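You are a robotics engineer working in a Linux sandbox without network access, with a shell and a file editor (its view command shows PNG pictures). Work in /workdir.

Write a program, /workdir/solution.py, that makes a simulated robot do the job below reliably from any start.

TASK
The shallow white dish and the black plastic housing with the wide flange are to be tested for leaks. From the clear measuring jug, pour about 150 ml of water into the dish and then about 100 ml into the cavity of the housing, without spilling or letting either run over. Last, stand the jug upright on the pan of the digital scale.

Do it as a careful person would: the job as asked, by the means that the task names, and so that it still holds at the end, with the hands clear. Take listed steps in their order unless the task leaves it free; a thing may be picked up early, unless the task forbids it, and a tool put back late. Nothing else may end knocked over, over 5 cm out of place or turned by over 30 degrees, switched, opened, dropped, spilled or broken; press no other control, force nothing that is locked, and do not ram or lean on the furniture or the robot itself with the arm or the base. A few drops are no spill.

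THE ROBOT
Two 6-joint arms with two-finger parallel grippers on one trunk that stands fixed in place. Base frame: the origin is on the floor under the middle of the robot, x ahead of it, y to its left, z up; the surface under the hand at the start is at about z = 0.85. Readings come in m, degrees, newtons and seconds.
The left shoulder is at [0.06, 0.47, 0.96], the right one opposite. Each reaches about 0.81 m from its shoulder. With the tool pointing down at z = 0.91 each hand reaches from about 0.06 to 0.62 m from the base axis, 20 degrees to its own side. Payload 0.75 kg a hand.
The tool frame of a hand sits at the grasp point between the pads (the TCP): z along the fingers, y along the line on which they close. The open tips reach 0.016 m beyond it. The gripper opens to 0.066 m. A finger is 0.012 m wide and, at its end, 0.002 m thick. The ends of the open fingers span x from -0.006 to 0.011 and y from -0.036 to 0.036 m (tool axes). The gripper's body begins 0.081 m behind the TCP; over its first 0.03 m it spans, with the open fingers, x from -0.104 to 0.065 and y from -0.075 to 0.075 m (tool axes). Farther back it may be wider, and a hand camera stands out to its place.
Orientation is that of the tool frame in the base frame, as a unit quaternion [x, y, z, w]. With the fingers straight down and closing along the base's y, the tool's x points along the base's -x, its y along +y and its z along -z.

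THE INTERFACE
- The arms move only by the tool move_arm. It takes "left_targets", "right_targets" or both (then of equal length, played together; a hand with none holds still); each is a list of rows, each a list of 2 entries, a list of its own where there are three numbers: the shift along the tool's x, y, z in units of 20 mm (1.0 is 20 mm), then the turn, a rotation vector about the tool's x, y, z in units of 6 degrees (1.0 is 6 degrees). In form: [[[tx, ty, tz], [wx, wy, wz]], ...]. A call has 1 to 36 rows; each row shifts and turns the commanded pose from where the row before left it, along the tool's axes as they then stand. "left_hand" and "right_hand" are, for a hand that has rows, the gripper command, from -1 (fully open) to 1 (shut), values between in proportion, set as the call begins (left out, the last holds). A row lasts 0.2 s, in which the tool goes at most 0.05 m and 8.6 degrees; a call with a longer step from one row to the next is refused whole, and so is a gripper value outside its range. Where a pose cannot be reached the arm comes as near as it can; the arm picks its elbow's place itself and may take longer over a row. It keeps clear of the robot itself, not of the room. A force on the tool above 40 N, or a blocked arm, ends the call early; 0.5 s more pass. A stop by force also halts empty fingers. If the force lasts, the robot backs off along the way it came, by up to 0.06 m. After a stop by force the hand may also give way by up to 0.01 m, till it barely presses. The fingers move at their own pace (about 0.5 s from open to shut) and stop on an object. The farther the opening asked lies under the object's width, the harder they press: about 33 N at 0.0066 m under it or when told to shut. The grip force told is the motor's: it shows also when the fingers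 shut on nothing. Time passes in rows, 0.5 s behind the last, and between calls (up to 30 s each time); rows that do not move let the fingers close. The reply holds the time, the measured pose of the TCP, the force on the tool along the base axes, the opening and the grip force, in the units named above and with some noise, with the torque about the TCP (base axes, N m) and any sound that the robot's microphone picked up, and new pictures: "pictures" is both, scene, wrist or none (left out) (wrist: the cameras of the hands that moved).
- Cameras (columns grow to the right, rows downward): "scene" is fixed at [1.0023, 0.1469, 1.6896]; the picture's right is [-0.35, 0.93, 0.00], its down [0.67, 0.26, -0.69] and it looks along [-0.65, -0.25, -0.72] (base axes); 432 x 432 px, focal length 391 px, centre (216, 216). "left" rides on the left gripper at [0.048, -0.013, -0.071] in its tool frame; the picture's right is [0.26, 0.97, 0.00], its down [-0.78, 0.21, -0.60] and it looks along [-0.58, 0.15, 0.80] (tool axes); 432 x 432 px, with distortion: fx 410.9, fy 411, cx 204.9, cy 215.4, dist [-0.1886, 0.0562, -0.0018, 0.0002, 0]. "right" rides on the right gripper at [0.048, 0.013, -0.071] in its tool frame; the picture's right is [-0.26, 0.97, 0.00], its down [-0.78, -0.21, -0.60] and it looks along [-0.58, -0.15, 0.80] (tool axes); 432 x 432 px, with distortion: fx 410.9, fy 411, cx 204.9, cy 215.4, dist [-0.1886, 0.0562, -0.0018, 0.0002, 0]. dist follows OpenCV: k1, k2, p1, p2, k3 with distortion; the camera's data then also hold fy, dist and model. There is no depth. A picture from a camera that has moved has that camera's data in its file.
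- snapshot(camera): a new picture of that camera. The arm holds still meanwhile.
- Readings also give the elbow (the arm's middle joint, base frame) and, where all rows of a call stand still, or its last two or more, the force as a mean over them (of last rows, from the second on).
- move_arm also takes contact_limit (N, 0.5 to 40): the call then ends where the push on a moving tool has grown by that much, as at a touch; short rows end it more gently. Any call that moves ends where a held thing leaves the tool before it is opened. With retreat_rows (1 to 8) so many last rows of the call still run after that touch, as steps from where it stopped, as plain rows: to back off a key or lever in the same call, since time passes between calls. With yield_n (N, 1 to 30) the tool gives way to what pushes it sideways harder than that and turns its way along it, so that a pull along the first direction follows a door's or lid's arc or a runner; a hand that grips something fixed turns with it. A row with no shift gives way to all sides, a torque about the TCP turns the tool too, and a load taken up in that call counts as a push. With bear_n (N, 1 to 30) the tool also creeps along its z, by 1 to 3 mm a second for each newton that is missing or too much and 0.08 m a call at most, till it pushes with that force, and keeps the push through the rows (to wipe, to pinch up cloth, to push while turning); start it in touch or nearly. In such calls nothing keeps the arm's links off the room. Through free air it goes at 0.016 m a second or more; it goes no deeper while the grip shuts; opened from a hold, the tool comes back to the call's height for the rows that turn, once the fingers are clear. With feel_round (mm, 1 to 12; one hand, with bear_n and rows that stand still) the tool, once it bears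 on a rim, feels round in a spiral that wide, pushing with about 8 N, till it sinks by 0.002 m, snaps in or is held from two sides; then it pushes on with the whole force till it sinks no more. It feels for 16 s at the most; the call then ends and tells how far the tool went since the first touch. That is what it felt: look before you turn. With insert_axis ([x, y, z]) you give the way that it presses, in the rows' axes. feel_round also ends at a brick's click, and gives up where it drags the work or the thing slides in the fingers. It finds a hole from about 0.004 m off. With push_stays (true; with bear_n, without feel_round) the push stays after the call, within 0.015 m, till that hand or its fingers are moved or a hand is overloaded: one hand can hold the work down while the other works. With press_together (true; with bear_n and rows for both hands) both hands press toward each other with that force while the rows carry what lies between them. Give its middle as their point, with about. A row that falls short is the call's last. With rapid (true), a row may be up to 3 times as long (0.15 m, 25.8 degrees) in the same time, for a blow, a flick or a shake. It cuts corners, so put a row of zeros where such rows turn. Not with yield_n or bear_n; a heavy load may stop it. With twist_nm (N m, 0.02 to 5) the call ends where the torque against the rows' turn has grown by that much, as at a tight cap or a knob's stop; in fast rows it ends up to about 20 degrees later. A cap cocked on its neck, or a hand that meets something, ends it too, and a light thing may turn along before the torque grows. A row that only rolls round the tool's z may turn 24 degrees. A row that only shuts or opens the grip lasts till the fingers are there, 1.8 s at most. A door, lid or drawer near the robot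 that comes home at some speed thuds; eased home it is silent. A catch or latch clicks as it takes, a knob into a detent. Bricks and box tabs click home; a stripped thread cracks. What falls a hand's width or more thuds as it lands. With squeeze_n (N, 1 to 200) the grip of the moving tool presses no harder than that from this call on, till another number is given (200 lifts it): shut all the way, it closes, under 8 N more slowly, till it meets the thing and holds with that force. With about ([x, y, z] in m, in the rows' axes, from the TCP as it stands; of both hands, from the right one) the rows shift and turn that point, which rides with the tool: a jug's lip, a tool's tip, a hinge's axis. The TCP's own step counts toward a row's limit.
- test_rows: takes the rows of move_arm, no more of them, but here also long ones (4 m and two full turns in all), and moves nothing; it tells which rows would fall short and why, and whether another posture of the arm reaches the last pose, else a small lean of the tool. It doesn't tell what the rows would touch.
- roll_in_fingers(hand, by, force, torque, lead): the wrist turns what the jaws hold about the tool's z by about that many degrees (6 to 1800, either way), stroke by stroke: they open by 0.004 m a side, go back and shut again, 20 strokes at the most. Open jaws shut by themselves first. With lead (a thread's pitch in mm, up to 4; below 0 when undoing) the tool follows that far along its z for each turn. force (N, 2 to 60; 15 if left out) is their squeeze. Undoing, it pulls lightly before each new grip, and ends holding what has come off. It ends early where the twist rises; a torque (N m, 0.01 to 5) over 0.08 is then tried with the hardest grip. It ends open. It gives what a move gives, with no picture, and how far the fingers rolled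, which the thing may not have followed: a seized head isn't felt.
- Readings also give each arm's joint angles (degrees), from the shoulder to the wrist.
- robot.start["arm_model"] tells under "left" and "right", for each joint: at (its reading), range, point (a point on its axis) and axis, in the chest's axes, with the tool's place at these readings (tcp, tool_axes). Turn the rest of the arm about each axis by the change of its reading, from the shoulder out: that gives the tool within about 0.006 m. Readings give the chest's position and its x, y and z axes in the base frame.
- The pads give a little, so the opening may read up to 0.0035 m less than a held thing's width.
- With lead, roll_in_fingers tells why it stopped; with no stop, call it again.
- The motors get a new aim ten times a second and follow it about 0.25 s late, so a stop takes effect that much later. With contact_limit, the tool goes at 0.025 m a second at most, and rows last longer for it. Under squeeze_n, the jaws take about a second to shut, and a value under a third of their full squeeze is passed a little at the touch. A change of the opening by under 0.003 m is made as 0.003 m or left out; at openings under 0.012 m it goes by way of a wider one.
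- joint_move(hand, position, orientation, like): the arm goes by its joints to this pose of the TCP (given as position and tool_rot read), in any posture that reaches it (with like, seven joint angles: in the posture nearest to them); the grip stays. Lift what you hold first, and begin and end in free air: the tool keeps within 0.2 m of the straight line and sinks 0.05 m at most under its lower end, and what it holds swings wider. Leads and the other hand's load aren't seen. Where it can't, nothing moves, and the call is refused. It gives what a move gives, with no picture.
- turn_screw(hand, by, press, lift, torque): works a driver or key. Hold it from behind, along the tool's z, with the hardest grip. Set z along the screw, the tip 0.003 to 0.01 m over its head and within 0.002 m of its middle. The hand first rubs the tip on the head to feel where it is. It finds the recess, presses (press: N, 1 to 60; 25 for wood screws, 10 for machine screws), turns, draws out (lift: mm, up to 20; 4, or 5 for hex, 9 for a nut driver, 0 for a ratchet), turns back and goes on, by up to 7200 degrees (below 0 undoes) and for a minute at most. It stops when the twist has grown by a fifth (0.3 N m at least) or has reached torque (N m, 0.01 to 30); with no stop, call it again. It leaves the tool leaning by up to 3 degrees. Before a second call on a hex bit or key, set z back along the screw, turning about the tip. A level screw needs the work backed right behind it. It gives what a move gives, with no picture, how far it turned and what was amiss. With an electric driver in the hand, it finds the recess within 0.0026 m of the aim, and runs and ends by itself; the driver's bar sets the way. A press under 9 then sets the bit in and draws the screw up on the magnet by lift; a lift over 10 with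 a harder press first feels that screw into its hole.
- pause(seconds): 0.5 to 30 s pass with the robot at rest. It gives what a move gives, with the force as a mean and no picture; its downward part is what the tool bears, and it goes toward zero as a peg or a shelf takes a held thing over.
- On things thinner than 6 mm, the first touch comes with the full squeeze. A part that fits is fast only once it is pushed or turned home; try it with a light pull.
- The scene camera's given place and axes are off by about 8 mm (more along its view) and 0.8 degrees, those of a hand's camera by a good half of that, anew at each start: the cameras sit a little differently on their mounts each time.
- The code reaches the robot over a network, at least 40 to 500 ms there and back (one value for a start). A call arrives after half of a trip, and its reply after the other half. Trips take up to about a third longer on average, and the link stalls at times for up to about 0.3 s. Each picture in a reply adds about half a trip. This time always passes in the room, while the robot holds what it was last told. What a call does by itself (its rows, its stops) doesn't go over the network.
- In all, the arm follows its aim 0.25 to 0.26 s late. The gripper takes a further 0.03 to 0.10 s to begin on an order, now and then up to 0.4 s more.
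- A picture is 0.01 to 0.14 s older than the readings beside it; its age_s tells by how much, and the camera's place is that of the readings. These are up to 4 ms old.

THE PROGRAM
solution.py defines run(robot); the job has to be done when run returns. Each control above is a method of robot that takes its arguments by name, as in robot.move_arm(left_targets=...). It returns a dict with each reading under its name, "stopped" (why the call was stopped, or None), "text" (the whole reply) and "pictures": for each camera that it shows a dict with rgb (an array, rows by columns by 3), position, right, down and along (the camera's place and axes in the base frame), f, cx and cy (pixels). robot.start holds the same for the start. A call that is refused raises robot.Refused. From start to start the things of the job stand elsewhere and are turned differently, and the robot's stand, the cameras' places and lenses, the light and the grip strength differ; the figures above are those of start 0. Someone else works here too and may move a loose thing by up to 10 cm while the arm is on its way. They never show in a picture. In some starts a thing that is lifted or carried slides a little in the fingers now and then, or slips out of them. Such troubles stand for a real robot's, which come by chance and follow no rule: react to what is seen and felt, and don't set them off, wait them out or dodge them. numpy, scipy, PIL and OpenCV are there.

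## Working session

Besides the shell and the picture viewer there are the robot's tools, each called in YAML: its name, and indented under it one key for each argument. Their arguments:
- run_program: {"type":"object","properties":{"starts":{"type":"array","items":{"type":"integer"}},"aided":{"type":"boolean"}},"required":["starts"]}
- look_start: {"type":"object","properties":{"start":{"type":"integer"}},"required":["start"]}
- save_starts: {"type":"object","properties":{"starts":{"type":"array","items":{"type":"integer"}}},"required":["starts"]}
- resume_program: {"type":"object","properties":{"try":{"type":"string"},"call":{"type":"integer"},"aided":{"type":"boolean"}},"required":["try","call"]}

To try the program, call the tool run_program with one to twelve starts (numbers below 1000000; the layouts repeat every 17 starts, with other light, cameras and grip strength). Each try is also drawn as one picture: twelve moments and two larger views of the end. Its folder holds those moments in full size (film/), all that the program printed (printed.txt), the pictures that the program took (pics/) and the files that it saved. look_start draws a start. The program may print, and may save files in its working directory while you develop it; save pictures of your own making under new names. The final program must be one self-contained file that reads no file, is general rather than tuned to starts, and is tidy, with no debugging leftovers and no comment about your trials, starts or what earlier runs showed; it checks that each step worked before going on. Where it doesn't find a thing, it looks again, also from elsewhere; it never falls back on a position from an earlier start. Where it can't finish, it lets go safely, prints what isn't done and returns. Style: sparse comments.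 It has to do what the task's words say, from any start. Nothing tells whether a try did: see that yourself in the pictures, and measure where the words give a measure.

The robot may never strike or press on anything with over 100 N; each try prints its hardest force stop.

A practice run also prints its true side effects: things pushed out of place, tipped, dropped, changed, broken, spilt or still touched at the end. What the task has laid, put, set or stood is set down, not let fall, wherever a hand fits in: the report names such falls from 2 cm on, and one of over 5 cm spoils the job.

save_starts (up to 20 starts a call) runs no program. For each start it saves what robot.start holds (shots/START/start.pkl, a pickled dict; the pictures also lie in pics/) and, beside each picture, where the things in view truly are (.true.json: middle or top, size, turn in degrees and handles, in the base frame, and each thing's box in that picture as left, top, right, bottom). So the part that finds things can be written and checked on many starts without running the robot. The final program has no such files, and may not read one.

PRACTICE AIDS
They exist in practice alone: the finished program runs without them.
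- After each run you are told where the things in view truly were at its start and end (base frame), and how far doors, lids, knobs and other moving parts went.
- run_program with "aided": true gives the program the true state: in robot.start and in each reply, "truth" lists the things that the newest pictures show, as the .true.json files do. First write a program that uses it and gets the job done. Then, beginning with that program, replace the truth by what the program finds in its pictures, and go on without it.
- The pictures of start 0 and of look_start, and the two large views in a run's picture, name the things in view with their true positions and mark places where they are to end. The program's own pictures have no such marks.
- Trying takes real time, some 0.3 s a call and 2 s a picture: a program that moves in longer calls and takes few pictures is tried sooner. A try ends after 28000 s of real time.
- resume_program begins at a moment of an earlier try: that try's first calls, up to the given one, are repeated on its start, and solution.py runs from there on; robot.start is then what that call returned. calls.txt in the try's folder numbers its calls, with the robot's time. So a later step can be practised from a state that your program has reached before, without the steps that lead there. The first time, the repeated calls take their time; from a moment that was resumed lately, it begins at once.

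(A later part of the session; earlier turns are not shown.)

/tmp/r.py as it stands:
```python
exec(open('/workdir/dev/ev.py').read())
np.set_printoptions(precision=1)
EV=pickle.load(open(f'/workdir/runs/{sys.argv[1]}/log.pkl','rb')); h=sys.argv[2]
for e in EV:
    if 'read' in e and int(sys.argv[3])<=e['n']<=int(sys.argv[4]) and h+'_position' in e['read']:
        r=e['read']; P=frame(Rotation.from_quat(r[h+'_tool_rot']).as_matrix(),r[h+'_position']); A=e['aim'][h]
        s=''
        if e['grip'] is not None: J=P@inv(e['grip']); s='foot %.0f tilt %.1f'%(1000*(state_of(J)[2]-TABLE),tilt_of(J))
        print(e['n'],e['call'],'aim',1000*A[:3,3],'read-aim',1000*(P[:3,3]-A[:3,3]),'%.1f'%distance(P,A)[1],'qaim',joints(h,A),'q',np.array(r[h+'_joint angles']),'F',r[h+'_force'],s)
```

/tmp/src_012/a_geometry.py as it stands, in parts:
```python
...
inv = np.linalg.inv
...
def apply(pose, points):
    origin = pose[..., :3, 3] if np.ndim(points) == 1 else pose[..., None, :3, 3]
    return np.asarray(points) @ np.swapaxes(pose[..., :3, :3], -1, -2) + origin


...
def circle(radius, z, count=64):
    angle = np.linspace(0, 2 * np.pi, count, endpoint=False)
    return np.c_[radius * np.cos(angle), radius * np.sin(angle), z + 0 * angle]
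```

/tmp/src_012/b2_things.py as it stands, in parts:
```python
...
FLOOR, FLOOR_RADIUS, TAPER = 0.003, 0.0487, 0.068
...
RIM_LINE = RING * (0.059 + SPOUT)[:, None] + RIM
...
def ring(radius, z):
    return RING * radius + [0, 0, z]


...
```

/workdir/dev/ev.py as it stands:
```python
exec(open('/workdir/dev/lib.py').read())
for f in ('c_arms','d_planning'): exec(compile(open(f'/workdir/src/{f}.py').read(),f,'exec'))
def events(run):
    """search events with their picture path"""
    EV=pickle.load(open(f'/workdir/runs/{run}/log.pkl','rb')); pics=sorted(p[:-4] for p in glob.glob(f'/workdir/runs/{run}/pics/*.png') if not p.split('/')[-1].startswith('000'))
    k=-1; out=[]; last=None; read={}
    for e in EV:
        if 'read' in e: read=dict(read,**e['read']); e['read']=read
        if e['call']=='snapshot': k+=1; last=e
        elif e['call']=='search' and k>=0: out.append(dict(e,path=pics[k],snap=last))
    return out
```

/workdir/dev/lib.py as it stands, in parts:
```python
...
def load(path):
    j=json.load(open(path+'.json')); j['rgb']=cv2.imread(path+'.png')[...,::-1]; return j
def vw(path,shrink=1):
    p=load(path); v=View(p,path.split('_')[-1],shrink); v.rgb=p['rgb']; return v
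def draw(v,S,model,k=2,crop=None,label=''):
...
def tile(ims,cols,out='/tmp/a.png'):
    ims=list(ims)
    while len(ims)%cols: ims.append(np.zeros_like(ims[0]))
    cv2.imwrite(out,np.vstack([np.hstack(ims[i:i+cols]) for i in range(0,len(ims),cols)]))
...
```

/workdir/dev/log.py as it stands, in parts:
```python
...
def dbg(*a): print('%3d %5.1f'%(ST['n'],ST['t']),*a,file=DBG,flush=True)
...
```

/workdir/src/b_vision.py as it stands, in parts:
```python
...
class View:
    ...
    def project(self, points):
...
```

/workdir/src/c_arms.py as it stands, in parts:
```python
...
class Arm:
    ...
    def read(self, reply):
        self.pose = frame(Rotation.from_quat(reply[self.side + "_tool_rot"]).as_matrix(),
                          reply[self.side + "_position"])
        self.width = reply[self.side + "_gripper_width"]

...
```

```bash
cd /workdir && python3 /tmp/r.py 014_start24 right 50 62 | grep move_arm | cut -c1-230; echo; python3 /tmp/r.py 014_start26 right 34 44 | grep move_arm| cut -c1-230; echo;  python3 /tmp/r.py 014_start27 right 24 42 | grep move_arm| cut -c1-230; echo;  python3 /tmp/r.py 014_start28 right 21 32 | grep move_arm| cut -c1-230; echo;  python3 /tmp/r.py 014_start32 right 49 66 | grep move_arm| cut -c1-230
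```

```text
50 move_arm aim [  96.6  -55.1 1010.8] read-aim [  4.   -1.5 -17. ] 2.7 qaim [  68.6   11.4   92.    36.4   82.1 -113.8] q [  68.5   13.4    0.    92.2   35.    82.  -113.3] F [7.4, 14.7, -5.1] foot 24 tilt 4.7
51 move_arm aim [ 443.9  -27.  1029.3] read-aim [ 1.9 -3.  -9.4] 2.0 qaim [ 29.8  54.5  38.4  77.7  96.7 -86.1] q [ 29.5  55.5   0.   37.6  76.5  97.4 -84.8] F [-32.2, -18.6, -6.8] foot 39 tilt 48.8
54 move_arm aim [ 441.9  -24.2 1038.7] read-aim [  4.5  -2.2 -20.7] 2.8 qaim [ 30.   53.4  39.4  78.9  96.  -87.4] q [ 29.7  55.5   0.   38.5  77.4  96.3 -86.4] F [22.0, 13.0, -2.2] foot 38 tilt 49.5
55 move_arm aim [ 439.2  -25.3 1049.9] read-aim [  6.   -0.2 -31.2] 3.6 qaim [ 30.   52.3  39.4  79.1  96.3 -87.2] q [ 29.8  55.5   0.   38.7  77.8  96.3 -86.4] F [34.0, 17.6, -5.9] foot 39 tilt 49.9
56 move_arm aim [ 437.5  -27.3 1060.3] read-aim [  7.5   1.  -44.6] 5.3 qaim [ 30.   51.4  39.1  79.   96.7 -86.9] q [ 29.8  55.5   0.   38.8  77.   96.4 -85.9] F [-6.6, -4.2, -3.3] foot 35 tilt 49.4
57 move_arm aim [ 445.   -26.3 1050.7] read-aim [  1.4   0.4 -12.7] 1.4 qaim [ 29.8  55.1  32.7  77.9  97.8 -79.5] q [ 29.8  55.8   0.   33.7  77.3  97.5 -79.8] F [-22.8, -11.7, -11.0] foot 56 tilt 49.4
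58 move_arm aim [ 65.  -26.2 992.1] read-aim [376.5  -0.2  25.4] 49.7 qaim [ 82.2   1.8 106.5  22.2  47.3 -55.3] q [ 30.   54.7   0.   39.5  76.2  96.5 -82. ] F [-28.4, -16.2, -6.7] foot 33 tilt 49.6
59 move_arm aim [ 441.5  -26.4 1052.5] read-aim [  2.1  -1.2 -10.3] 1.3 qaim [ 30.   54.1  33.8  77.   97.9 -75.8] q [ 29.9  55.    0.   34.2  76.8  98.  -75.9] F [-22.1, -11.1, -10.6] foot 57 tilt 50.0
60 move_arm aim [ 65.  -26.2 992.1] read-aim [372.4  -1.8  29. ] 50.4 qaim [ 82.2   1.8 106.5  22.2  47.3 -55.3] q [ 30.2  53.9   0.   40.   75.8  97.2 -78.5] F [-28.6, -15.8, -7.1] foot 35 tilt 50.2
61 move_arm aim [ 437.4  -28.  1056.1] read-aim [  1.2  -0.6 -13.7] 1.3 qaim [ 30.2  53.7  33.8  76.7  98.8 -72. ] q [ 30.1  54.2   0.   35.3  76.2  98.5 -73. ] F [-17.2, -9.1, -11.2] foot 55 tilt 50.4
62 move_arm aim [ 65.  -26.2 992.1] read-aim [367.7  -4.1  37.7] 50.7 qaim [ 82.2   1.8 106.5  22.2  47.3 -55.3] q [ 30.3  52.3   0.   40.8  74.9  97.7 -75. ] F [-29.3, -16.2, -8.0] foot 41 tilt 50.3

34 move_arm aim [111.9 -52.6 997.1] read-aim [-1.5 -1.6 -3.7] 1.1 qaim [ 94.1  11.6  90.4 -24.6  79.1 107.7] q [ 94.4  12.    0.   90.7 -24.8  79.3 107.4] F [1.1, -6.0, -4.5] foot 20 tilt 10.3
35 move_arm aim [ 629.2 -184.7 1051. ] read-aim [-4.5  2.8 -6. ] 1.8 qaim [40.8  nan  nan  nan  nan  nan] q [ 41.   55.9   0.   17.4 -50.   87.3  22.7] F [-14.9, -11.6, -6.7] foot 43 tilt 47.6
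38 move_arm aim [ 633.5 -187.4 1057.1] read-aim [ -6.9   4.4 -17.3] 2.9 qaim [40.7  nan  nan  nan  nan  nan] q [ 40.9  58.7   0.   13.2 -50.7  88.7  21.4] F [2.0, 2.8, -1.7] foot 38 tilt 48.3
39 move_arm aim [ 626.6 -183.  1074.8] read-aim [  0.1  -0.3 -40.2] 0.7 qaim [41. nan nan nan nan nan] q [ 40.9  58.9   0.   13.8 -50.7  88.7  21.5] F [1.0, 1.6, -5.0] foot 33 tilt 48.3
40 move_arm aim [ 626.7 -183.3 1069.6] read-aim [  0.8   0.8 -59.8] 3.1 qaim [40.9  nan  nan  nan  nan  nan] q [ 40.9  62.2   0.   11.6 -50.7  89.8  20. ] F [4.0, 4.8, -19.2] foot 6 tilt 48.5
41 move_arm aim [ 627.5 -182.5 1044.8] read-aim [  2.   -1.8 -46.6] 1.4 qaim [41. nan nan nan nan nan] q [ 40.8  63.7   0.   11.1 -51.3  89.9  19.7] F [4.4, 4.2, -24.6] foot -5 tilt 49.2
42 move_arm aim [ 629.5 -184.3 1033.2] read-aim [  1.3   1.3 -23.2] 2.4 qaim [40.8  nan  nan  nan  nan  nan] q [ 40.9  60.7   0.   15.3 -52.   87.8  22.6] F [0.3, -0.9, 3.4] foot 8 tilt 49.7
43 move_arm aim [ 630.8 -183.  1045. ] read-aim [ -3.9  -1.6 -30.5] 1.7 qaim [41. nan nan nan nan nan] q [ 41.1  60.    0.   15.7 -52.1  88.7  20.9] F [-10.9, -7.0, 1.3] foot 12 tilt 49.9
44 move_arm aim [ 626.9 -184.6 1049.5] read-aim [  0.5  -0.3 -51.3] 1.8 qaim [41.1  nan  nan  nan  nan  nan] q [ 40.9  62.7   0.   13.  -51.4  90.   19.7] F [4.7, 5.0, -2.8] foot -6 tilt 49.4

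24 move_arm aim [100.7 -51.6 997.1] read-aim [ 2.4 -2.  -5.2] 1.5 qaim [  68.4   14.2   90.8   35.9   82.9 -114.7] q [  68.4   14.4    0.    91.1   34.7   82.5 -114.1] F [-2.8, -6.4, -4.3] foot 23 tilt 7.8
25 move_arm aim [ 517.7  -85.8 1039.3] read-aim [  0.    0.8 -10.3] 1.9 qaim [ 21.3  52.7  36.8  73.4  92.7 -67.3] q [ 21.5  53.    0.   37.5  72.2  92.3 -66.9] F [-35.8, -12.8, -7.8] foot 38 tilt 49.0
28 move_arm aim [ 517.5  -86.9 1049.6] read-aim [ -0.    0.8 -11.3] 2.0 qaim [ 21.1  52.3  36.4  74.7  93.  -68. ] q [ 21.3  53.3   0.   36.   73.5  93.1 -67.1] F [-0.4, -0.5, -2.1] foot 49 tilt 50.0
30 move_arm aim [ 528.   -98.3 1040.2] read-aim [ 0.5  2.2 -7.3] 1.9 qaim [ 19.   56.7  37.7  86.3  95.2 -69.9] q [ 19.3  57.5   0.   36.9  85.2  95.  -68.5] F [-21.4, -6.5, -2.9] foot 54 tilt 62.5
31 move_arm aim [ 528.2  -98.6 1039.8] read-aim [ 0.6  2.  -6.9] 1.9 qaim [ 19.   56.8  37.7  86.6  95.3 -69.9] q [ 19.2  57.5   0.   36.9  85.2  95.  -68.6] F [-2.1, 0.8, -0.2] foot 54 tilt 62.5
32 move_arm aim [ 528.5  -98.9 1039.6] read-aim [ 0.6  1.8 -6.3] 1.4 qaim [ 19.   56.9  37.7  86.8  95.4 -69.9] q [ 19.1  57.5   0.   37.2  85.8  95.  -69. ] F [6.9, 3.6, 1.4] foot 55 tilt 63.0
33 move_arm aim [ 528.5  -98.9 1039.6] read-aim [ 0.6  1.5 -6.9] 1.5 qaim [ 19.   56.9  37.7  86.8  95.4 -69.9] q [ 19.1  57.6   0.   37.2  85.9  95.1 -69. ] F [-11.5, -3.4, -2.0] foot 55 tilt 63.2
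34 move_arm aim [ 517.7  -86.6 1050.6] read-aim [  4.4  -0.5 -35.9] 4.3 qaim [ 21.1  52.   36.8  74.6  92.7 -68.1] q [ 21.   55.7   0.   36.5  74.3  93.  -67.5] F [10.8, 2.2, -10.1] foot 25 tilt 51.6
35 move_arm aim [ 517.7  -86.6 1050.6] read-aim [  4.2  -0.2 -33.8] 3.9 qaim [ 21.1  52.   36.8  74.6  92.7 -68.1] q [ 21.   55.6   0.   36.3  74.3  93.  -67.5] F [12.4, 4.1, -9.6] foot 27 tilt 51.4
36 move_arm aim [ 517.7  -86.6 1050.6] read-aim [  4.2   0.2 -31.6] 3.7 qaim [ 21.1  52.   36.8  74.6  92.7 -68.1] q [ 21.1  55.4   0.   36.2  74.2  93.  -67.4] F [4.1, 1.2, -9.9] foot 29 tilt 51.4
37 move_arm aim [103.3 -55.3 992.1] read-aim [414.1 -31.8  25.2] 90.3 qaim [  71.5   13.9   89.    27.2   83.  -108.8] q [ 21.2  53.7   0.   39.5  73.6  92.4 -68.6] F [-33.0, -10.7, -6.8] foot 27 tilt 50.8
38 move_arm aim [ 517.4  -87.1 1052.3] read-aim [ 1.6 -0.7 -6.4] 0.6 qaim [ 21.2  53.6  32.8  74.   94.3 -62.2] q [ 21.1  54.2   0.   33.1  73.9  94.2 -62.4] F [-30.3, -10.4, -9.0] foot 55 tilt 51.0
39 move_arm aim [ 58.5  -1.7 992.1] read-aim [454.  -87.   30.1] 51.2 qaim [ 89.    5.5 100.6   3.7  46.7 -12.1] q [ 21.3  51.8   0.   41.7  72.9  92.4 -65.8] F [-31.3, -11.7, -6.1] foot 30 tilt 51.1
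40 move_arm aim [ 512.5  -88.7 1057.2] read-aim [ 1.4 -0.4 -2.6] 0.3 qaim [ 21.3  51.5  35.5  73.2  94.2 -59.5] q [ 21.2  52.3   0.   34.6  73.1  94.4 -59.2] F [-33.5, -10.5, -9.4] foot 62 tilt 51.2
41 move_arm aim [ 58.5  -1.7 992.1] read-aim [449.7 -88.3  34.5] 51.7 qaim [ 89.    5.5 100.6   3.7  46.7 -12.1] q [ 21.5  50.3   0.   43.3  72.1  92.4 -63. ] F [-30.3, -11.4, -6.1] foot 32 tilt 51.5
42 move_arm aim [ 508.2  -90.  1061.6] read-aim [ 0.5 -0.7 -0.9] 0.5 qaim [ 21.4  50.1  36.8  72.6  94.4 -56.6] q [ 21.4  50.6   0.   36.   72.2  94.8 -56.4] F [-35.1, -12.1, -9.3] foot 66 tilt 51.1

21 move_arm aim [ 106.1  -52.1 1000.8] read-aim [ 1.3 -1.4 -6.7] 1.5 qaim [83.5  8.9 90.2  0.5 75.6 90.1] q [83.6  9.7  0.  90.3 -0.2 75.8 90.2] F [-0.2, -4.8, -5.0] foot 27 tilt 1.7
22 move_arm aim [ 654.  -210.2 1054.3] read-aim [ -1.9   1.8 -11. ] 1.5 qaim [ 33.7  43.3  36.7 -37.3  70.  -10.9] q [ 33.8  43.8   0.   37.3 -36.7  70.1 -11.2] F [-28.8, -18.7, -14.1] foot 38 tilt 48.2
25 move_arm aim [ 655.7 -212.  1065.3] read-aim [ -1.4   2.7 -15. ] 2.3 qaim [ 33.7  42.9  36.  -37.9  69.8 -10.8] q [ 33.8  44.5   0.   35.2 -37.2  71.  -11.7] F [-9.4, -5.6, -5.7] foot 46 tilt 49.0
26 move_arm aim [ 655.2 -213.  1069.2] read-aim [  0.6   3.7 -20.3] 2.6 qaim [ 33.6  41.8  37.4 -38.1  68.8 -10. ] q [ 33.7  44.4   0.   35.7 -37.3  70.2 -11. ] F [10.9, 8.1, 0.8] foot 44 tilt 49.2
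27 move_arm aim [ 653.2 -213.9 1074.5] read-aim [  2.5   4.2 -29.7] 3.3 qaim [ 33.6  41.   38.  -38.2  68.7 -10. ] q [ 33.7  44.3   0.   36.5 -37.3  69.8 -10.9] F [24.0, 17.6, 2.2] foot 40 tilt 49.0
29 move_arm aim [ 633.9 -207.9 1074.7] read-aim [ 19.7  -0.7 -39. ] 16.6 qaim [ 37.7  32.2  60.7 -58.7  57.1  10.9] q [ 33.8  44.1   0.   38.3 -37.   69.3 -11. ] F [-27.6, -18.2, -13.4] foot 30 tilt 48.1
30 move_arm aim [ 651.1 -214.6 1083.9] read-aim [  4.4   5.1 -46.3] 4.4 qaim [ 33.7  40.1  38.1 -38.2  68.8 -10. ] q [ 33.7  44.    0.   38.3 -37.7  68.8 -10.4] F [-4.4, -2.0, -2.1] foot 33 tilt 48.9
31 move_arm aim [ 655.5 -209.5 1072.6] read-aim [-1.3 -1.  -2. ] 0.4 qaim [ 33.7  48.2  23.5 -35.7  77.3 -17. ] q [ 33.7  47.6   0.   25.1 -35.9  76.9 -16.8] F [-26.8, -19.7, -15.1] foot 66 tilt 48.7
32 move_arm aim [156.3 -38.4 995. ] read-aim [ 490.2 -170.3   38. ] 46.5 qaim [76.7 15.1 82.4  1.7 80.  29.3] q [ 34.3  45.4   0.   35.5 -36.6  73.6 -13.6] F [-25.1, -16.3, -11.9] foot 26 tilt 46.5

49 move_arm aim [ 100.5  -57.7 1010. ] read-aim [  2.    1.4 -15.3] 2.7 qaim [  67.9   11.2   92.5   36.3   82.2 -114.7] q [  68.2   13.5    0.    91.9   35.2   82.3 -113.7] F [3.3, 9.4, -6.9] foot 29 tilt 3.2
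50 move_arm aim [ 476.1   -4.9 1033.3] read-aim [-0.7  0.  -8.3] 1.8 qaim [ 29.9  55.3  36.5  79.   86.3 -77.1] q [ 30.   55.7   0.   36.7  77.8  86.3 -76.2] F [-30.6, -14.9, -5.7] foot 40 tilt 47.8
53 move_arm aim [ 476.8   -5.2 1041.5] read-aim [  0.7  -0.5 -10.4] 2.5 qaim [ 29.8  55.2  36.   80.2  86.4 -78. ] q [ 29.8  55.8   0.   36.   78.9  86.3 -76.3] F [-27.7, -15.2, -7.0] foot 47 tilt 48.8
54 move_arm aim [ 475.4   -4.5 1043.7] read-aim [ 2.3 -0.6 -8.4] 2.0 qaim [ 29.9  54.8  36.5  80.3  86.2 -78.8] q [ 29.8  55.9   0.   35.2  79.2  86.5 -76.9] F [-30.4, -17.7, -6.5] foot 53 tilt 48.9
55 move_arm aim [ 473.8   -4.3 1041.7] read-aim [  3.5  -1.2 -14.5] 2.1 qaim [ 30.   54.2  37.8  80.   85.9 -79.1] q [ 29.8  55.8   0.   36.9  79.2  86.2 -77.9] F [14.1, 7.0, -1.9] foot 44 tilt 49.0
57 move_arm aim [ 481.4  -13.9 1037.1] read-aim [-0.7  2.5 -4.7] 1.8 qaim [ 28.5  57.4  40.3  91.9  88.6 -82.8] q [ 28.8  57.4   0.   40.3  90.6  88.  -81.8] F [1.3, 1.0, 0.2] foot 59 tilt 60.2
58 move_arm aim [ 482.4  -14.9 1035.8] read-aim [-0.7  2.7 -9.2] 1.8 qaim [ 28.4  57.8  40.4  93.   88.9 -83.2] q [ 28.7  58.4   0.   40.4  91.8  88.4 -82.4] F [-24.1, -11.8, -2.5] foot 55 tilt 61.6
59 move_arm aim [ 482.4  -14.9 1035.8] read-aim [-0.7  2.3 -9.2] 1.7 qaim [ 28.4  57.8  40.4  93.   88.9 -83.2] q [ 28.6  58.4   0.   40.3  91.9  88.6 -82.4] F [-21.7, -11.7, -2.3] foot 55 tilt 61.8
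60 move_arm aim [ 472.5   -3.9 1047.7] read-aim [  5.3   0.  -53.9] 5.8 qaim [ 30.1  53.7  37.4  79.7  85.9 -78.4] q [ 29.9  58.5   0.   37.9  79.   86.  -77.9] F [18.7, 9.1, -17.0] foot 8 tilt 49.5
61 move_arm aim [ 472.5   -3.9 1047.7] read-aim [  5.    0.3 -51.5] 5.7 qaim [ 30.1  53.7  37.4  79.7  85.9 -78.4] q [ 30.   58.3   0.   37.7  79.   86.  -77.9] F [22.5, 12.8, -14.7] foot 10 tilt 49.4
62 move_arm aim [ 472.5   -3.9 1047.7] read-aim [  5.1   0.5 -49.2] 5.2 qaim [ 30.1  53.7  37.4  79.7  85.9 -78.4] q [ 30.   58.1   0.   37.6  79.   86.  -77.9] F [25.4, 13.4, -14.3] foot 13 tilt 49.3
63 move_arm aim [113.8 -56.5 992.1] read-aim [360.7  53.7  -3.1] 90.6 qaim [  68.8   18.6   83.8   29.8   91.  -120.4] q [ 30.2  58.    0.   39.4  78.5  85.7 -78. ] F [-20.8, -10.4, -5.7] foot 2 tilt 49.1
64 move_arm aim [ 474.5   -2.8 1024. ] read-aim [  2.9   0.5 -11.5] 0.9 qaim [ 30.2  56.4  35.7  78.2  86.6 -72.7] q [ 30.1  58.1   0.   34.5  78.   86.7 -72.4] F [-2.7, -1.7, -8.1] foot 25 tilt 49.2
65 move_arm aim [ 59.9 -12.2 992.1] read-aim [411.8   7.7   2.2] 49.4 qaim [ 85.6   2.1 106.7  15.4  41.2 -33. ] q [ 30.3  56.3   0.   41.   77.7  85.6 -74.9] F [-27.5, -15.9, -3.8] foot 5 tilt 49.2
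66 move_arm aim [ 471.7   -4.5 1029.3] read-aim [  1.1   0.4 -16.7] 1.6 qaim [ 30.2  55.2  36.4  77.3  86.9 -69.2] q [ 30.2  56.6   0.   36.9  77.2  86.7 -69.5] F [-14.2, -6.9, -9.9] foot 22 tilt 49.6
```

```bash
cd /workdir && grep -v "   search\|   water\|   down\|^right\|^left\|^chest\|scene_drift\|housing_skew\|sight_lip\|sight_jug\|release\|lower\|check_places \[" runs/014_start22/dbg.txt | sed 's/footerr \[[^]]*\]//; s/ scale \[.*//; s/ q \[.*//' | cut -c1-190
```

```text
  0   0.0 survey [('jug', array([-18.7, -20. ])), ('scale', array([-16.9, -17.7])), ('dish', array([-17.2, -20.2])), ('housing', array([-10.5, -15.3]))]
 12  20.3 pick ('right', -35, 12) read tilt 2.7 w 0.0026 | true tilt 2 rot [1.1 2.3 2.6] liperr [-8.7  1.1 10.2] 
 21  36.9 measure V=326.3 read tilt 0.7 w 0.0026 | true tilt 2 rot [ 0.6  1.8 -0.8] liperr [-8.   3.1 12.3]  grip [-2.  -2.8  0. ] [-0.7  0.7  3.5]
 29  55.3   TOP read tilt 61.6 w 0.0026 | true tilt 61 rot [2.4 1.1 0. ] liperr [-11.4  -0.4  -0.8]  mouth ahead/left [ 16.6 -29.3] lipz 105
 30  57.7 pour course 130 onset 53.7 tilt 61.3
 38  72.9 measure V=278.1 read tilt 0.7 w 0.0026 | true tilt 0 rot [ 0.   1.1 -1.8] liperr [-7.6  3.4  7.9]  grip [-3.8 -3.4  2.6] [-0.9  0.6  4.4]
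 48  92.1   TOP read tilt 67.2 w 0.0026 | true tilt 66 rot [ 3.6  1.7 -1.2] liperr [-13.4   3.   -1.1]  mouth ahead/left [  9.  -32.5] lipz 90
 49  94.3 pour course 130 onset 61.7 tilt 67.1
 57 109.3 measure V=181.8 read tilt 0.6 w 0.0026 | true tilt 1 rot [-0.5  1.6 -0.8] liperr [-7.9  2.6  8.8]  grip [-3.7 -2.4  1.9] [-1.   0.6  3.5]
 84 151.8 pick ('left', 35, 0) read tilt 2.1 w 0.0038 | true tilt 6 rot [ 3.4 -5.5 -5.2] liperr [  8.3   3.9 -13.9] 
 93 168.6 measure V=180.5 read tilt 8.4 w 0.0035 | true tilt 9 rot [-1.8  0.6  3.7] liperr [ 8.4 -5.5  2.4]  grip [-4.5  5.7  0. ] [-4.8 -6.4 -7.6]
104 186.6 lip_error [ 8. -6. 14.] true [ 7.4 -2.8 18.2]
112 196.2 lip_error [12. -8. 14.] true [ 7.3 -2.1 17.4]
117 212.8   TOP read tilt 67.6 w 0.0035 | true tilt 68 rot [-5.  -0.   5.7] liperr [ 12.3 -15.1  19.1]  mouth ahead/left [7.9 3.6] lipz 134
118 215.2 pour course 250 onset 61.1 tilt 67.7
127 234.4 measure V=149.6 read tilt 0.8 w 0.0035 | true tilt 1 rot [-0.7  0.9  3.3] liperr [ 9.9 -6.2  2.4]  grip [-4.2  6.   2. ] [-4.  -6.1 -7.5]
138 250.6 lip_error [ 14. -14.  18.] true [ 4.4 -6.8 21.2]
145 267.0   TOP read tilt 72.0 w 0.0035 | true tilt 72 rot [-7.3  0.7  6.2] liperr [  8.8 -18.6  21.5]  mouth ahead/left [10.7 11. ] lipz 134
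146 269.2 pour course 250 onset 67.3 tilt 72.1
155 287.2 measure V=103.1 read tilt 3.0 w 0.0032 | true tilt 3 rot [-1.8  0.9  3.2] liperr [ 8.  -5.1  2.2]  grip [-3.1  5.2  2.2] [-1.9 -3.7 -6. ]
166 303.9 lip_error [16. -8. 18.] true [12.6 -3.1 19.6]
172 317.0   TOP read tilt 71.5 w 0.0026 | true tilt 68 rot [-3.5  3.9  8.7] liperr [ 17.1 -13.6  19.8]  mouth ahead/left [13.3  4.6] lipz 126
173 318.7 pour course 250 onset 69.6 tilt 71.3
182 336.6 measure V=105.5 read tilt 5.7 w 0.0026 | true tilt 5 rot [-3.4  1.3  2.8] liperr [ 6.7 -4.   2.6]  grip [-1.7  5.2 13.3] [ 2.8  0.  -4.5]
206 371.9 pick ('left', 35, 0) read tilt 3.4 w 0.0026 | true tilt 4 rot [ 0.8 -0.1 -1. ] liperr [ 4.6 -3.6 -0.2] 
214 385.4 measure V=109.5 read tilt 2.9 w 0.0026 | true tilt 2 rot [-0.   1.5  3.3] liperr [10.9 -4.8  2.9]  grip [-1.7  2.8  0.2] [ 1.8 -1.5 -3.8]
225 401.8 lip_error [ 12. -16.  18.] true [  9.  -11.2  21.9]
231 415.8   TOP read tilt 69.8 w 0.0026 | true tilt 69 rot [-2.3  0.8  6.3] liperr [ 14.9 -22.1  22.2]  mouth ahead/left [12.8 -1.5] lipz 132
232 417.5 pour course 250 onset 67.3 tilt 69.5
241 436.1 measure V=103.5 read tilt 0.8 w 0.0026 | true tilt 2 rot [-0.2  1.2  3.8] liperr [11.2 -7.   2.9]  grip [-0.6  3.8 -1.2] [ 1.7 -0.8 -5.1]
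252 452.6 lip_error [ 14. -14.  20.] true [ 17.  -11.9  22.7]
258 466.7   TOP read tilt 70.9 w 0.0026 | true tilt 71 rot [-4.2  0.2  6.7] liperr [ 13.9 -19.2  21.7]  mouth ahead/left [10.3  3.2] lipz 126
259 468.4 pour course 250 onset 69.2 tilt 70.9
268 486.6 measure V=106.1 read tilt 0.0 w 0.0026 | true tilt 2 rot [1.3 1.5 2.7] liperr [11.3 -5.6  3.1]  grip [ 0.   3.2 -1.8] [ 1.9 -0.5 -4.2]
279 503.1 lip_error [ 14. -16.  20.] true [ 5.5 -8.7 23.5]
285 516.9   TOP read tilt 72.4 w 0.0026 | true tilt 70 rot [-6.   2.9  6.9] liperr [ 10.2 -19.8  24. ]  mouth ahead/left [11.5  6.2] lipz 127
286 518.7 pour course 250 onset 70.6 tilt 72.5
295 537.1 measure V=106.5 read tilt 7.3 w 0.0026 | true tilt 7 rot [-1.6  1.   2.8] liperr [ 8.3 -6.2  2.1]  grip [0.9 3.  2.1] [ 7.6  4.2 -5.3]
306 554.0 lip_error [ 14. -10.  18.] true [ 10.3 -10.3  22.7]
312 567.5   TOP read tilt 69.8 w 0.0026 | true tilt 70 rot [-6.8  0.4  7.3] liperr [ 12.1 -20.8  22.9]  mouth ahead/left [5.6 0.7] lipz 132
313 569.2 pour course 250 onset 67.7 tilt 69.6
322 586.8 measure V=105.5 read tilt 4.1 w 0.0026 | true tilt 4 rot [-2.5  1.3  3.9] liperr [ 9.1 -5.3  2.8]  grip [2.9 3.4 2.5] [10.1  7.3 -6.2]
346 622.7 pick ('left', 35, 0) read tilt 3.2 w 0.0026 | true tilt 4 rot [-0.1 -1.1 -0.3] liperr [ 4.4 -4.1 -5.5] 
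354 636.8 measure V=109.7 read tilt 2.8 w 0.0026 | true tilt 2 rot [-0.4  0.8  3.2] liperr [ 9.7 -5.7  1.3]  grip [-1.9  3.1  3.3] [ 1.8 -1.8 -4.2]
365 653.5 lip_error [ 10. -14.  18.] true [ 10.  -10.7  22.2]
372 668.4   TOP read tilt 68.6 w 0.0026 | true tilt 68 rot [-4.9  1.   6.4] liperr [ 12.4 -20.6  21.7]  mouth ahead/left [12.   2.9] lipz 136
373 670.2 pour course 250 onset 66.3 tilt 68.5
382 688.0 measure V=102.9 read tilt 1.6 w 0.0026 | true tilt 2 rot [-0.8  1.   3.4] liperr [10.2 -6.2  2.1]  grip [0.7 3.5 6.2] [ 2.5 -0.6 -4.2]
393 704.5 lip_error [ 14. -14.  22.] true [ 7.1 -7.3 23.7]
400 718.9   TOP read tilt 69.3 w 0.0026 | true tilt 68 rot [-7.3  2.   5.7] liperr [  6.9 -17.5  23.1]  mouth ahead/left [8.9 8.8] lipz 134
401 720.7 pour course 250 onset 67.5 tilt 69.1
410 739.3 measure V=105.7 read tilt 7.2 w 0.0026 | true tilt 7 rot [-4.1  1.8  2.7] liperr [ 6.3 -3.   4.1]  grip [0.2 4.2 7. ] [ 7.9  4.5 -5.5]
421 756.1 lip_error [ 12. -14.  20.] true [ 14.3 -10.1  22.5]
427 770.3   TOP read tilt 65.8 w 0.0026 | true tilt 66 rot [-5.9  0.3  6.6] liperr [ 12.7 -18.7  23.1]  mouth ahead/left [13.8  3.3] lipz 135
428 772.1 pour course 250 onset 64.1 tilt 66.0
437 789.9 measure V=113.1 read tilt 4.0 w 0.0026 | true tilt 4 rot [-2.4  1.2  4. ] liperr [ 8.8 -5.6  2.1]  grip [2.5 4.7 7.1] [10.2  7.6 -6.6]
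460 824.6 pick ('left', 35, 0) read tilt 3.6 w 0.0026 | true tilt 4 rot [-0.2 -0.6 -0.5] liperr [ 3.6 -4.2 -3. ] 
469 839.7 measure V=109.3 read tilt 2.6 w 0.0026 | true tilt 2 rot [0.3 1.5 3.3] liperr [11.3 -5.6  3.2]  grip [-0.7  3.   0.7] [ 1.7 -1.6 -4.3]
480 858.0 lip_error [16. -8. 14.] true [10.7 -3.2 17.4]
485 871.1   TOP read tilt 65.2 w 0.0026 | true tilt 64 rot [-2.3  1.3  5.9] liperr [ 15.4 -12.8  19.4]  mouth ahead/left [9.3 2.3] lipz 139
486 872.8 pour course 250 onset 63.0 tilt 65.2
495 892.5 measure V=103.1 read tilt 3.9 w 0.0026 | true tilt 4 rot [-1.3  1.   3.1] liperr [10.1 -5.6  2. ]  grip [1.1 3.1 8.6] [ 4.6  0.7 -4.5]
506 910.8 lip_error [ 14. -14.  20.] true [ 9.5 -8.  22.8]
513 925.9   TOP read tilt 65.1 w 0.0026 | true tilt 65 rot [-8.7  1.   5.7] liperr [  6.9 -16.6  24. ]  mouth ahead/left [ 9.8 12.1] lipz 143
514 927.7 pour course 250 onset 62.8 tilt 64.5
523 947.2 measure V=102.4 read tilt 3.6 w 0.0026 | true tilt 4 rot [-1.8  1.1  4. ] liperr [ 9.8 -6.1  2.3]  grip [1.2 4.7 9.1] [ 6.7  3.4 -5.7]
534 965.4 lip_error [20. -4. 14.] true [14.3 -2.7 19.8]
542 975.8 lip_error [18. -8. 16.] true [12.4 -2.1 18.9]
549 990.1   TOP read tilt 64.5 w 0.0026 | true tilt 63 rot [-3.4  1.7  7. ] liperr [ 15.2 -12.8  20.6]  mouth ahead/left [11.2  5.5] lipz 140
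550 991.9 pour course 250 onset 62.4 tilt 64.0
559 1011.5 measure V=106.6 read tilt 8.3 w 0.0026 | true tilt 8 rot [-1.6  1.   2.7] liperr [ 8.5 -5.5  2.1]  grip [ 2.5  5.2 16.1] [13.4  8.6 -5.7]
583 1048.2 pick ('left', 35, 0) read tilt 3.3 w 0.0026 | true tilt 4 rot [ 0.9 -0.2 -0.6] liperr [ 6.3 -4.6 -2.7] 
592 1063.0 measure V=110.7 read tilt 2.7 w 0.0026 | true tilt 1 rot [-1.1  1.7  2.8] liperr [ 8.9 -4.9  4.7]  grip [-1.7  4.3  0.4] [ 1.7 -1.1 -4.2]
603 1081.2 lip_error [10. -6. 16.] true [10.2 -2.9 19.2]
609 1095.5   TOP read tilt 61.1 w 0.0026 | true tilt 62 rot [-8.1 -0.1  5.2] liperr [  7.4 -11.7  19.9]  mouth ahead/left [9.6 5.9] lipz 145
610 1097.5 pour course 250 onset 58.9 tilt 61.2
619 1117.2 measure V=105.4 read tilt 2.5 w 0.0026 | true tilt 3 rot [-1.2  1.1  3.1] liperr [ 9.1 -5.3  2.4]  grip [-0.8  4.4  1.3] [ 2.7  0.6 -4.7]
```

```bash
cd /workdir && cat >> dev/ev.py <<'EOF'
def holdpics(run):
    EV=pickle.load(open(f'/workdir/runs/{run}/log.pkl','rb')); pics=sorted((p[:-4] for p in glob.glob(f'/workdir/runs/{run}/pics/*.png') if not p.split('/')[-1].startswith('000_')),key=lambda p:int(p.split('/')[-1].split('_')[0]))
    k=-1; out=[]
    for e in EV:
        if e['call']=='snapshot': k+=1
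        elif e['call']=='holdpic': out.append(dict(e,path=pics[k]))
    return out
EOF
cat > /tmp/h1.py <<'EOF'
exec(open('/workdir/dev/ev.py').read())
H=holdpics(sys.argv[1]); ims=[]
for e in H[int(sys.argv[2]):int(sys.argv[3])]:
    v=vw(e['path']); im=draw(v,None,None,1,label='%d %s %s'%(e['n'],e['by'],e['hold']))
    C=inv(v.pose)@e['pose']@inv(e['grip'])
    for L in (RIM_LINE,ring(FLOOR_RADIUS,FLOOR)):
        p=apply(C,L)
        for uv,z in zip(v.project(p),p[:,2]):
            if z>0.01 and np.abs(uv).max()<2000: cv2.circle(im,tuple(int(c) for c in uv),2,(0,0,255),-1)
    ims.append(im)
tile(ims,4)
EOF
python3 /tmp/h1.py 014_start22 10 22
```

```text
(no output)
```

View /tmp/a.png

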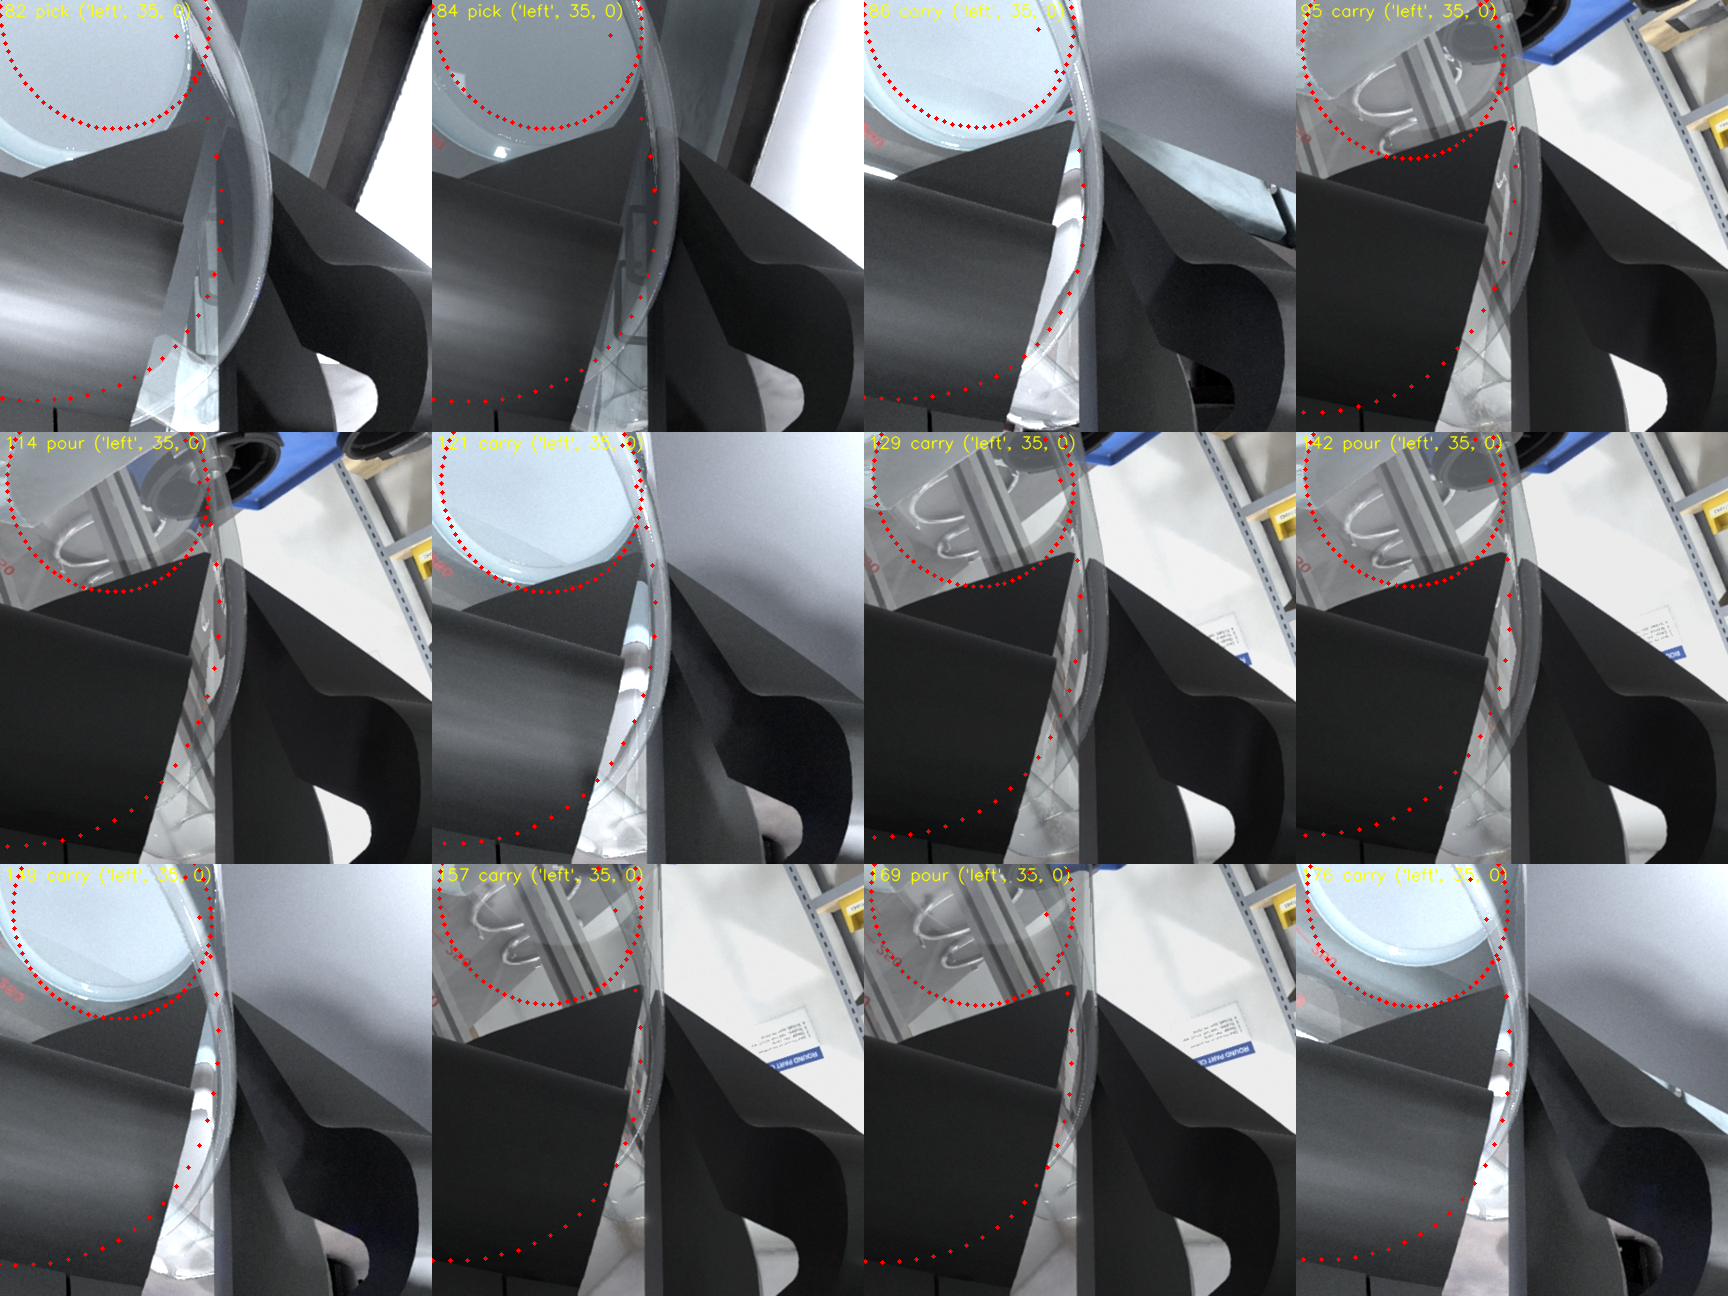

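```bash
cd /workdir && cat > dev/show.sh <<'EOF'
grep -v "   search\|   water\|   down\|^right\|^left\|^chest\|scene_drift\|housing_skew\|sight_lip\|sight_jug\|release\|lower\|check_places \[\|pour course" runs/$1/dbg.txt | sed 's/footerr \[[^]]*\]//; s/ scale \[.*//; s/ q \[.*//; s/read tilt/rt/; s/| true tilt/tt/; s/ rot \[[^]]*\]//; s/mouth ahead.left/mouth/; s/  */ /g' | cut -c1-170
EOF
sh dev/show.sh 014_start23 | head -64
```

```text
 0 0.0 survey [('jug', array([11.8, 6.5])), ('scale', array([13.6, 5.2])), ('dish', array([9.8, 4.6])), ('housing', array([12.5, 4.2]))]
 10 17.2 pick ('right', -35, 24) rt 2.3 w 0.0026 tt 2 liperr [ -2. 0.7 -25.7] 
 11 20.2 STOPPED stopped in row 8 (right hand): the held thing left the tool; the commanded pose is now the measured 
 11 20.2 measure FAILED the right arm was stopped (stopped in row 8 (right hand): the held thing left the tool; th
 14 24.0 find ('dish', array([-0.6, 0.8]))
 17 30.1 pick ('right', -35, 24) 
 28 47.7 pick ('right', -35, 24) rt 2.1 w 0.0041 tt 4 liperr [-15.1 -1.1 -7.3] 
 37 64.6 measure V=316.1 rt 6.2 w 0.0041 tt 5 liperr [ 1.6 -13.1 3.4] grip [-2.7 -4. 0. ] [-0.8 -6. 4.9]
 47 85.8 TOP rt 62.5 w 0.0033 tt 57 liperr [ 1.1 -3.9 0. ] mouth [ 14.2 -16.5] lipz 111
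 56 103.5 measure V=316.3 rt 2.1 w 0.0030 tt 2 liperr [ 0.7 -14.5 1.8] grip [-1.5 -0.3 4.9] [ 1.6 -5.5 -1.3]
 66 124.9 TOP rt 70.3 w 0.0026 tt 66 liperr [ 1.2 -7.5 -8.4] mouth [ 16.1 -15.6] lipz 90
 75 142.3 measure V=192.5 rt 0.8 w 0.0026 tt 1 liperr [ -1.1 -15.5 1.7] grip [-0.3 0.5 8.3] [ 0.9 -5.4 -1.7]
 83 158.3 TOP rt 71.6 w 0.0026 tt 67 liperr [-3.7 -6.2 -5.3] mouth [ 16. -17.8] lipz 75
 93 176.1 measure V=160.9 rt 0.3 w 0.0026 tt 1 liperr [ -0.3 -14. 3.1] grip [-0.6 0.3 6.6] [ 1. -5.2 -1.6]
118 215.8 pick ('left', 35, 0) rt 1.2 w 0.0026 tt 2 liperr [-2.2 -2.5 8.7] 
127 232.9 measure V=158.8 rt 0.6 w 0.0026 tt 2 liperr [-2.7 -1.2 13.1] grip [ 0.6 -0.8 0. ] [-0.4 -0.3 1. ]
147 264.1 lip_error [-18. -8. 8.] true [-17. -2.3 4.7]
155 274.1 lip_error [ -4. -10. -4.] true [-17.6 -0.9 4.7]
170 296.6 lip_error [-20. 16. -4.] true [-13.8 -6.2 4.2]
178 307.0 lip_error [-14. -6. 8.] true [-17.8 -0.2 4.7]
178 307.0 pour FAILED the lip could not be brought over the housing
183 321.1 find ('housing', array([-7. , -1.6]))
192 338.1 measure V=157.2 rt 9.9 w 0.0026 tt 11 liperr [-3.4 -1.2 13.8] grip [ 1.6 1.7 13.7] [8.8 3.6 0.8]
217 376.4 pick ('left', 35, 0) rt 3.0 w 0.0026 tt 1 liperr [-1.7 -3.4 10.3] 
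225 390.5 measure V=158.1 rt 1.4 w 0.0026 tt 1 liperr [-2. -1.9 12.4] grip [ 0.4 -0.8 4.7] [-0.8 -0.7 0.7]
238 410.0 lip_error [ -4. -60. 54.] true [-9.3 -2. 8. ]
253 434.4 lip_error [ -8. -16. 12.] true [-7.3 -6.3 7. ]
268 457.4 lip_error [-6. -8. 8.] true [-7.4 -6.4 8.3]
276 476.9 TOP rt 69.6 w 0.0026 tt 67 liperr [-14.7 -7.3 3.7] mouth [12.1 1.1] lipz 128
286 499.4 measure V=157.3 rt 4.8 w 0.0026 tt 6 liperr [ 0.7 -3.8 13.1] grip [0.2 3.1 3.3] [ 3.7 1. -2.4]
306 530.7 lip_error [-4. -8. 8.] true [-5.2 -6.3 9.2]
312 548.9 TOP rt 75.1 w 0.0026 tt 69 liperr [-17.7 -1.7 5.6] mouth [8.5 7.3] lipz 121
322 568.0 measure V=135.5 rt 10.4 w 0.0026 tt 12 liperr [-4.4 -0.1 16.1] grip [ 0.9 0.9 11.7] [12.3 6.5 1.4]
347 605.1 pick ('left', 35, 0) rt 3.0 w 0.0026 tt 1 liperr [-0.8 -3.3 11.1] 
355 618.4 measure V=135.8 rt 2.3 w 0.0026 tt 2 liperr [-3.6 -1.1 11.5] grip [ 0.2 1.9 13.2] [ 1.5 -0.9 0.1]
375 650.5 lip_error [ -8. -10. 8.] true [-15.2 3.5 8.1]
380 666.4 TOP rt 75.1 w 0.0026 tt 70 liperr [-20.8 -5.3 4.4] mouth [10.8 6.1] lipz 115
390 685.4 measure V=119.2 rt 5.9 w 0.0026 tt 7 liperr [-2.9 0.2 14.1] grip [ 1.4 1.5 12.7] [6.6 2.5 0.3]
410 717.4 lip_error [-8. -4. 4.] true [-8.6 -1.5 4.9]
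416 733.4 TOP rt 76.5 w 0.0026 tt 73 liperr [-15.8 -4.8 2.6] mouth [10.2 -2.7] lipz 116
426 752.6 measure V=88.2 rt 0.8 w 0.0026 tt 2 liperr [-3. -2.5 15.5] grip [ 1.7 2.2 20.7] [ 6.8 2.7 -0.6]
446 785.0 lip_error [ -6. -10. 6.] true [-7.7 -5.3 5.3]
454 800.8 TOP rt 78.9 w 0.0026 tt 72 liperr [-15. -6.8 2.8] mouth [14.2 -2.5] lipz 115
464 822.6 measure V=90.9 rt 7.2 w 0.0026 tt 9 liperr [-0.8 -2.2 14.1] grip [ 0.9 4. 29.9] [12.5 6.8 -2.1]
488 860.0 pick ('left', 35, 0) rt 3.2 w 0.0026 tt 1 liperr [-0.4 -3.5 10.3] 
496 874.6 measure V=89.4 rt 1.8 w 0.0026 tt 1 liperr [-2.7 -1.5 11.2] grip [0.1 0.3 2.8] [-0.6 -1.1 1.2]
509 893.9 lip_error [-8. -6. 4.] true [-8.7 -5.3 4.9]
515 908.6 TOP rt 77.7 w 0.0026 tt 75 liperr [-17.1 -4.8 2.5] mouth [9.8 0.1] lipz 113
525 930.5 measure V=71.5 rt 3.9 w 0.0026 tt 5 liperr [ 0. -0.8 14.7] grip [-1.1 2.5 1.5] [ 2.8 0.3 -1.7]
545 962.8 lip_error [-4. -6. 4.] true [-3.9 -6.5 3.2]
552 977.5 TOP rt 77.9 w 0.0026 tt 74 liperr [-14.6 -2. 1.7] mouth [10.8 2.8] lipz 115
562 999.3 measure V=67.9 rt 2.1 w 0.0026 tt 3 liperr [-2.5 -1.1 13.2] grip [0.4 0.3 6.3] [ 4.6 1.1 -0. ]
582 1032.1 lip_error [-6. -8. 4.] true [-8.1 -8.9 5.9]
589 1046.8 TOP rt 78.0 w 0.0026 tt 72 liperr [-17.1 -7.5 4.3] mouth [12.3 -2.4] lipz 122
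599 1068.6 measure V=67.4 rt 7.6 w 0.0026 tt 9 liperr [ 5.8 -5.9 12.1] grip [-4.6 7.3 10.8] [10.3 6.3 -8.4]
623 1106.5 pick ('left', 35, 0) rt 2.8 w 0.0026 tt 1 liperr [ 0. -2.2 11.3] 
632 1122.1 measure V=71.4 rt 2.2 w 0.0026 tt 0 liperr [-2.6 -1.4 13. ] grip [-0.2 1.3 -0.6] [-0.5 -1.4 0.8]
645 1141.9 lip_error [ -6. -50. 40.] true [-7.4 -5.9 4.7]
659 1164.4 lip_error [ -8. -10. 8.] true [-7. -6.5 4.5]
674 1188.2 lip_error [-8. -8. 6.] true [-9.4 -1.9 4.7]
680 1201.9 TOP rt 74.6 w 0.0026 tt 72 liperr [-13.6 -5.2 3.2] mouth [14.8 -0.5] lipz 118
690 1224.1 measure V=71.0 rt 3.2 w 0.0026 tt 4 liperr [-1.8 -1.8 12.7] grip [-0.3 1.2 4.2] [ 2.2 -0.4 0.2]
703 1244.8 lip_error [ 2. -2. -4.] true [-4.2 -5.8 4.5]
717 1265.6 lip_error [-6. -8. 6.] true [-10.1 -0.7 6. ]
```

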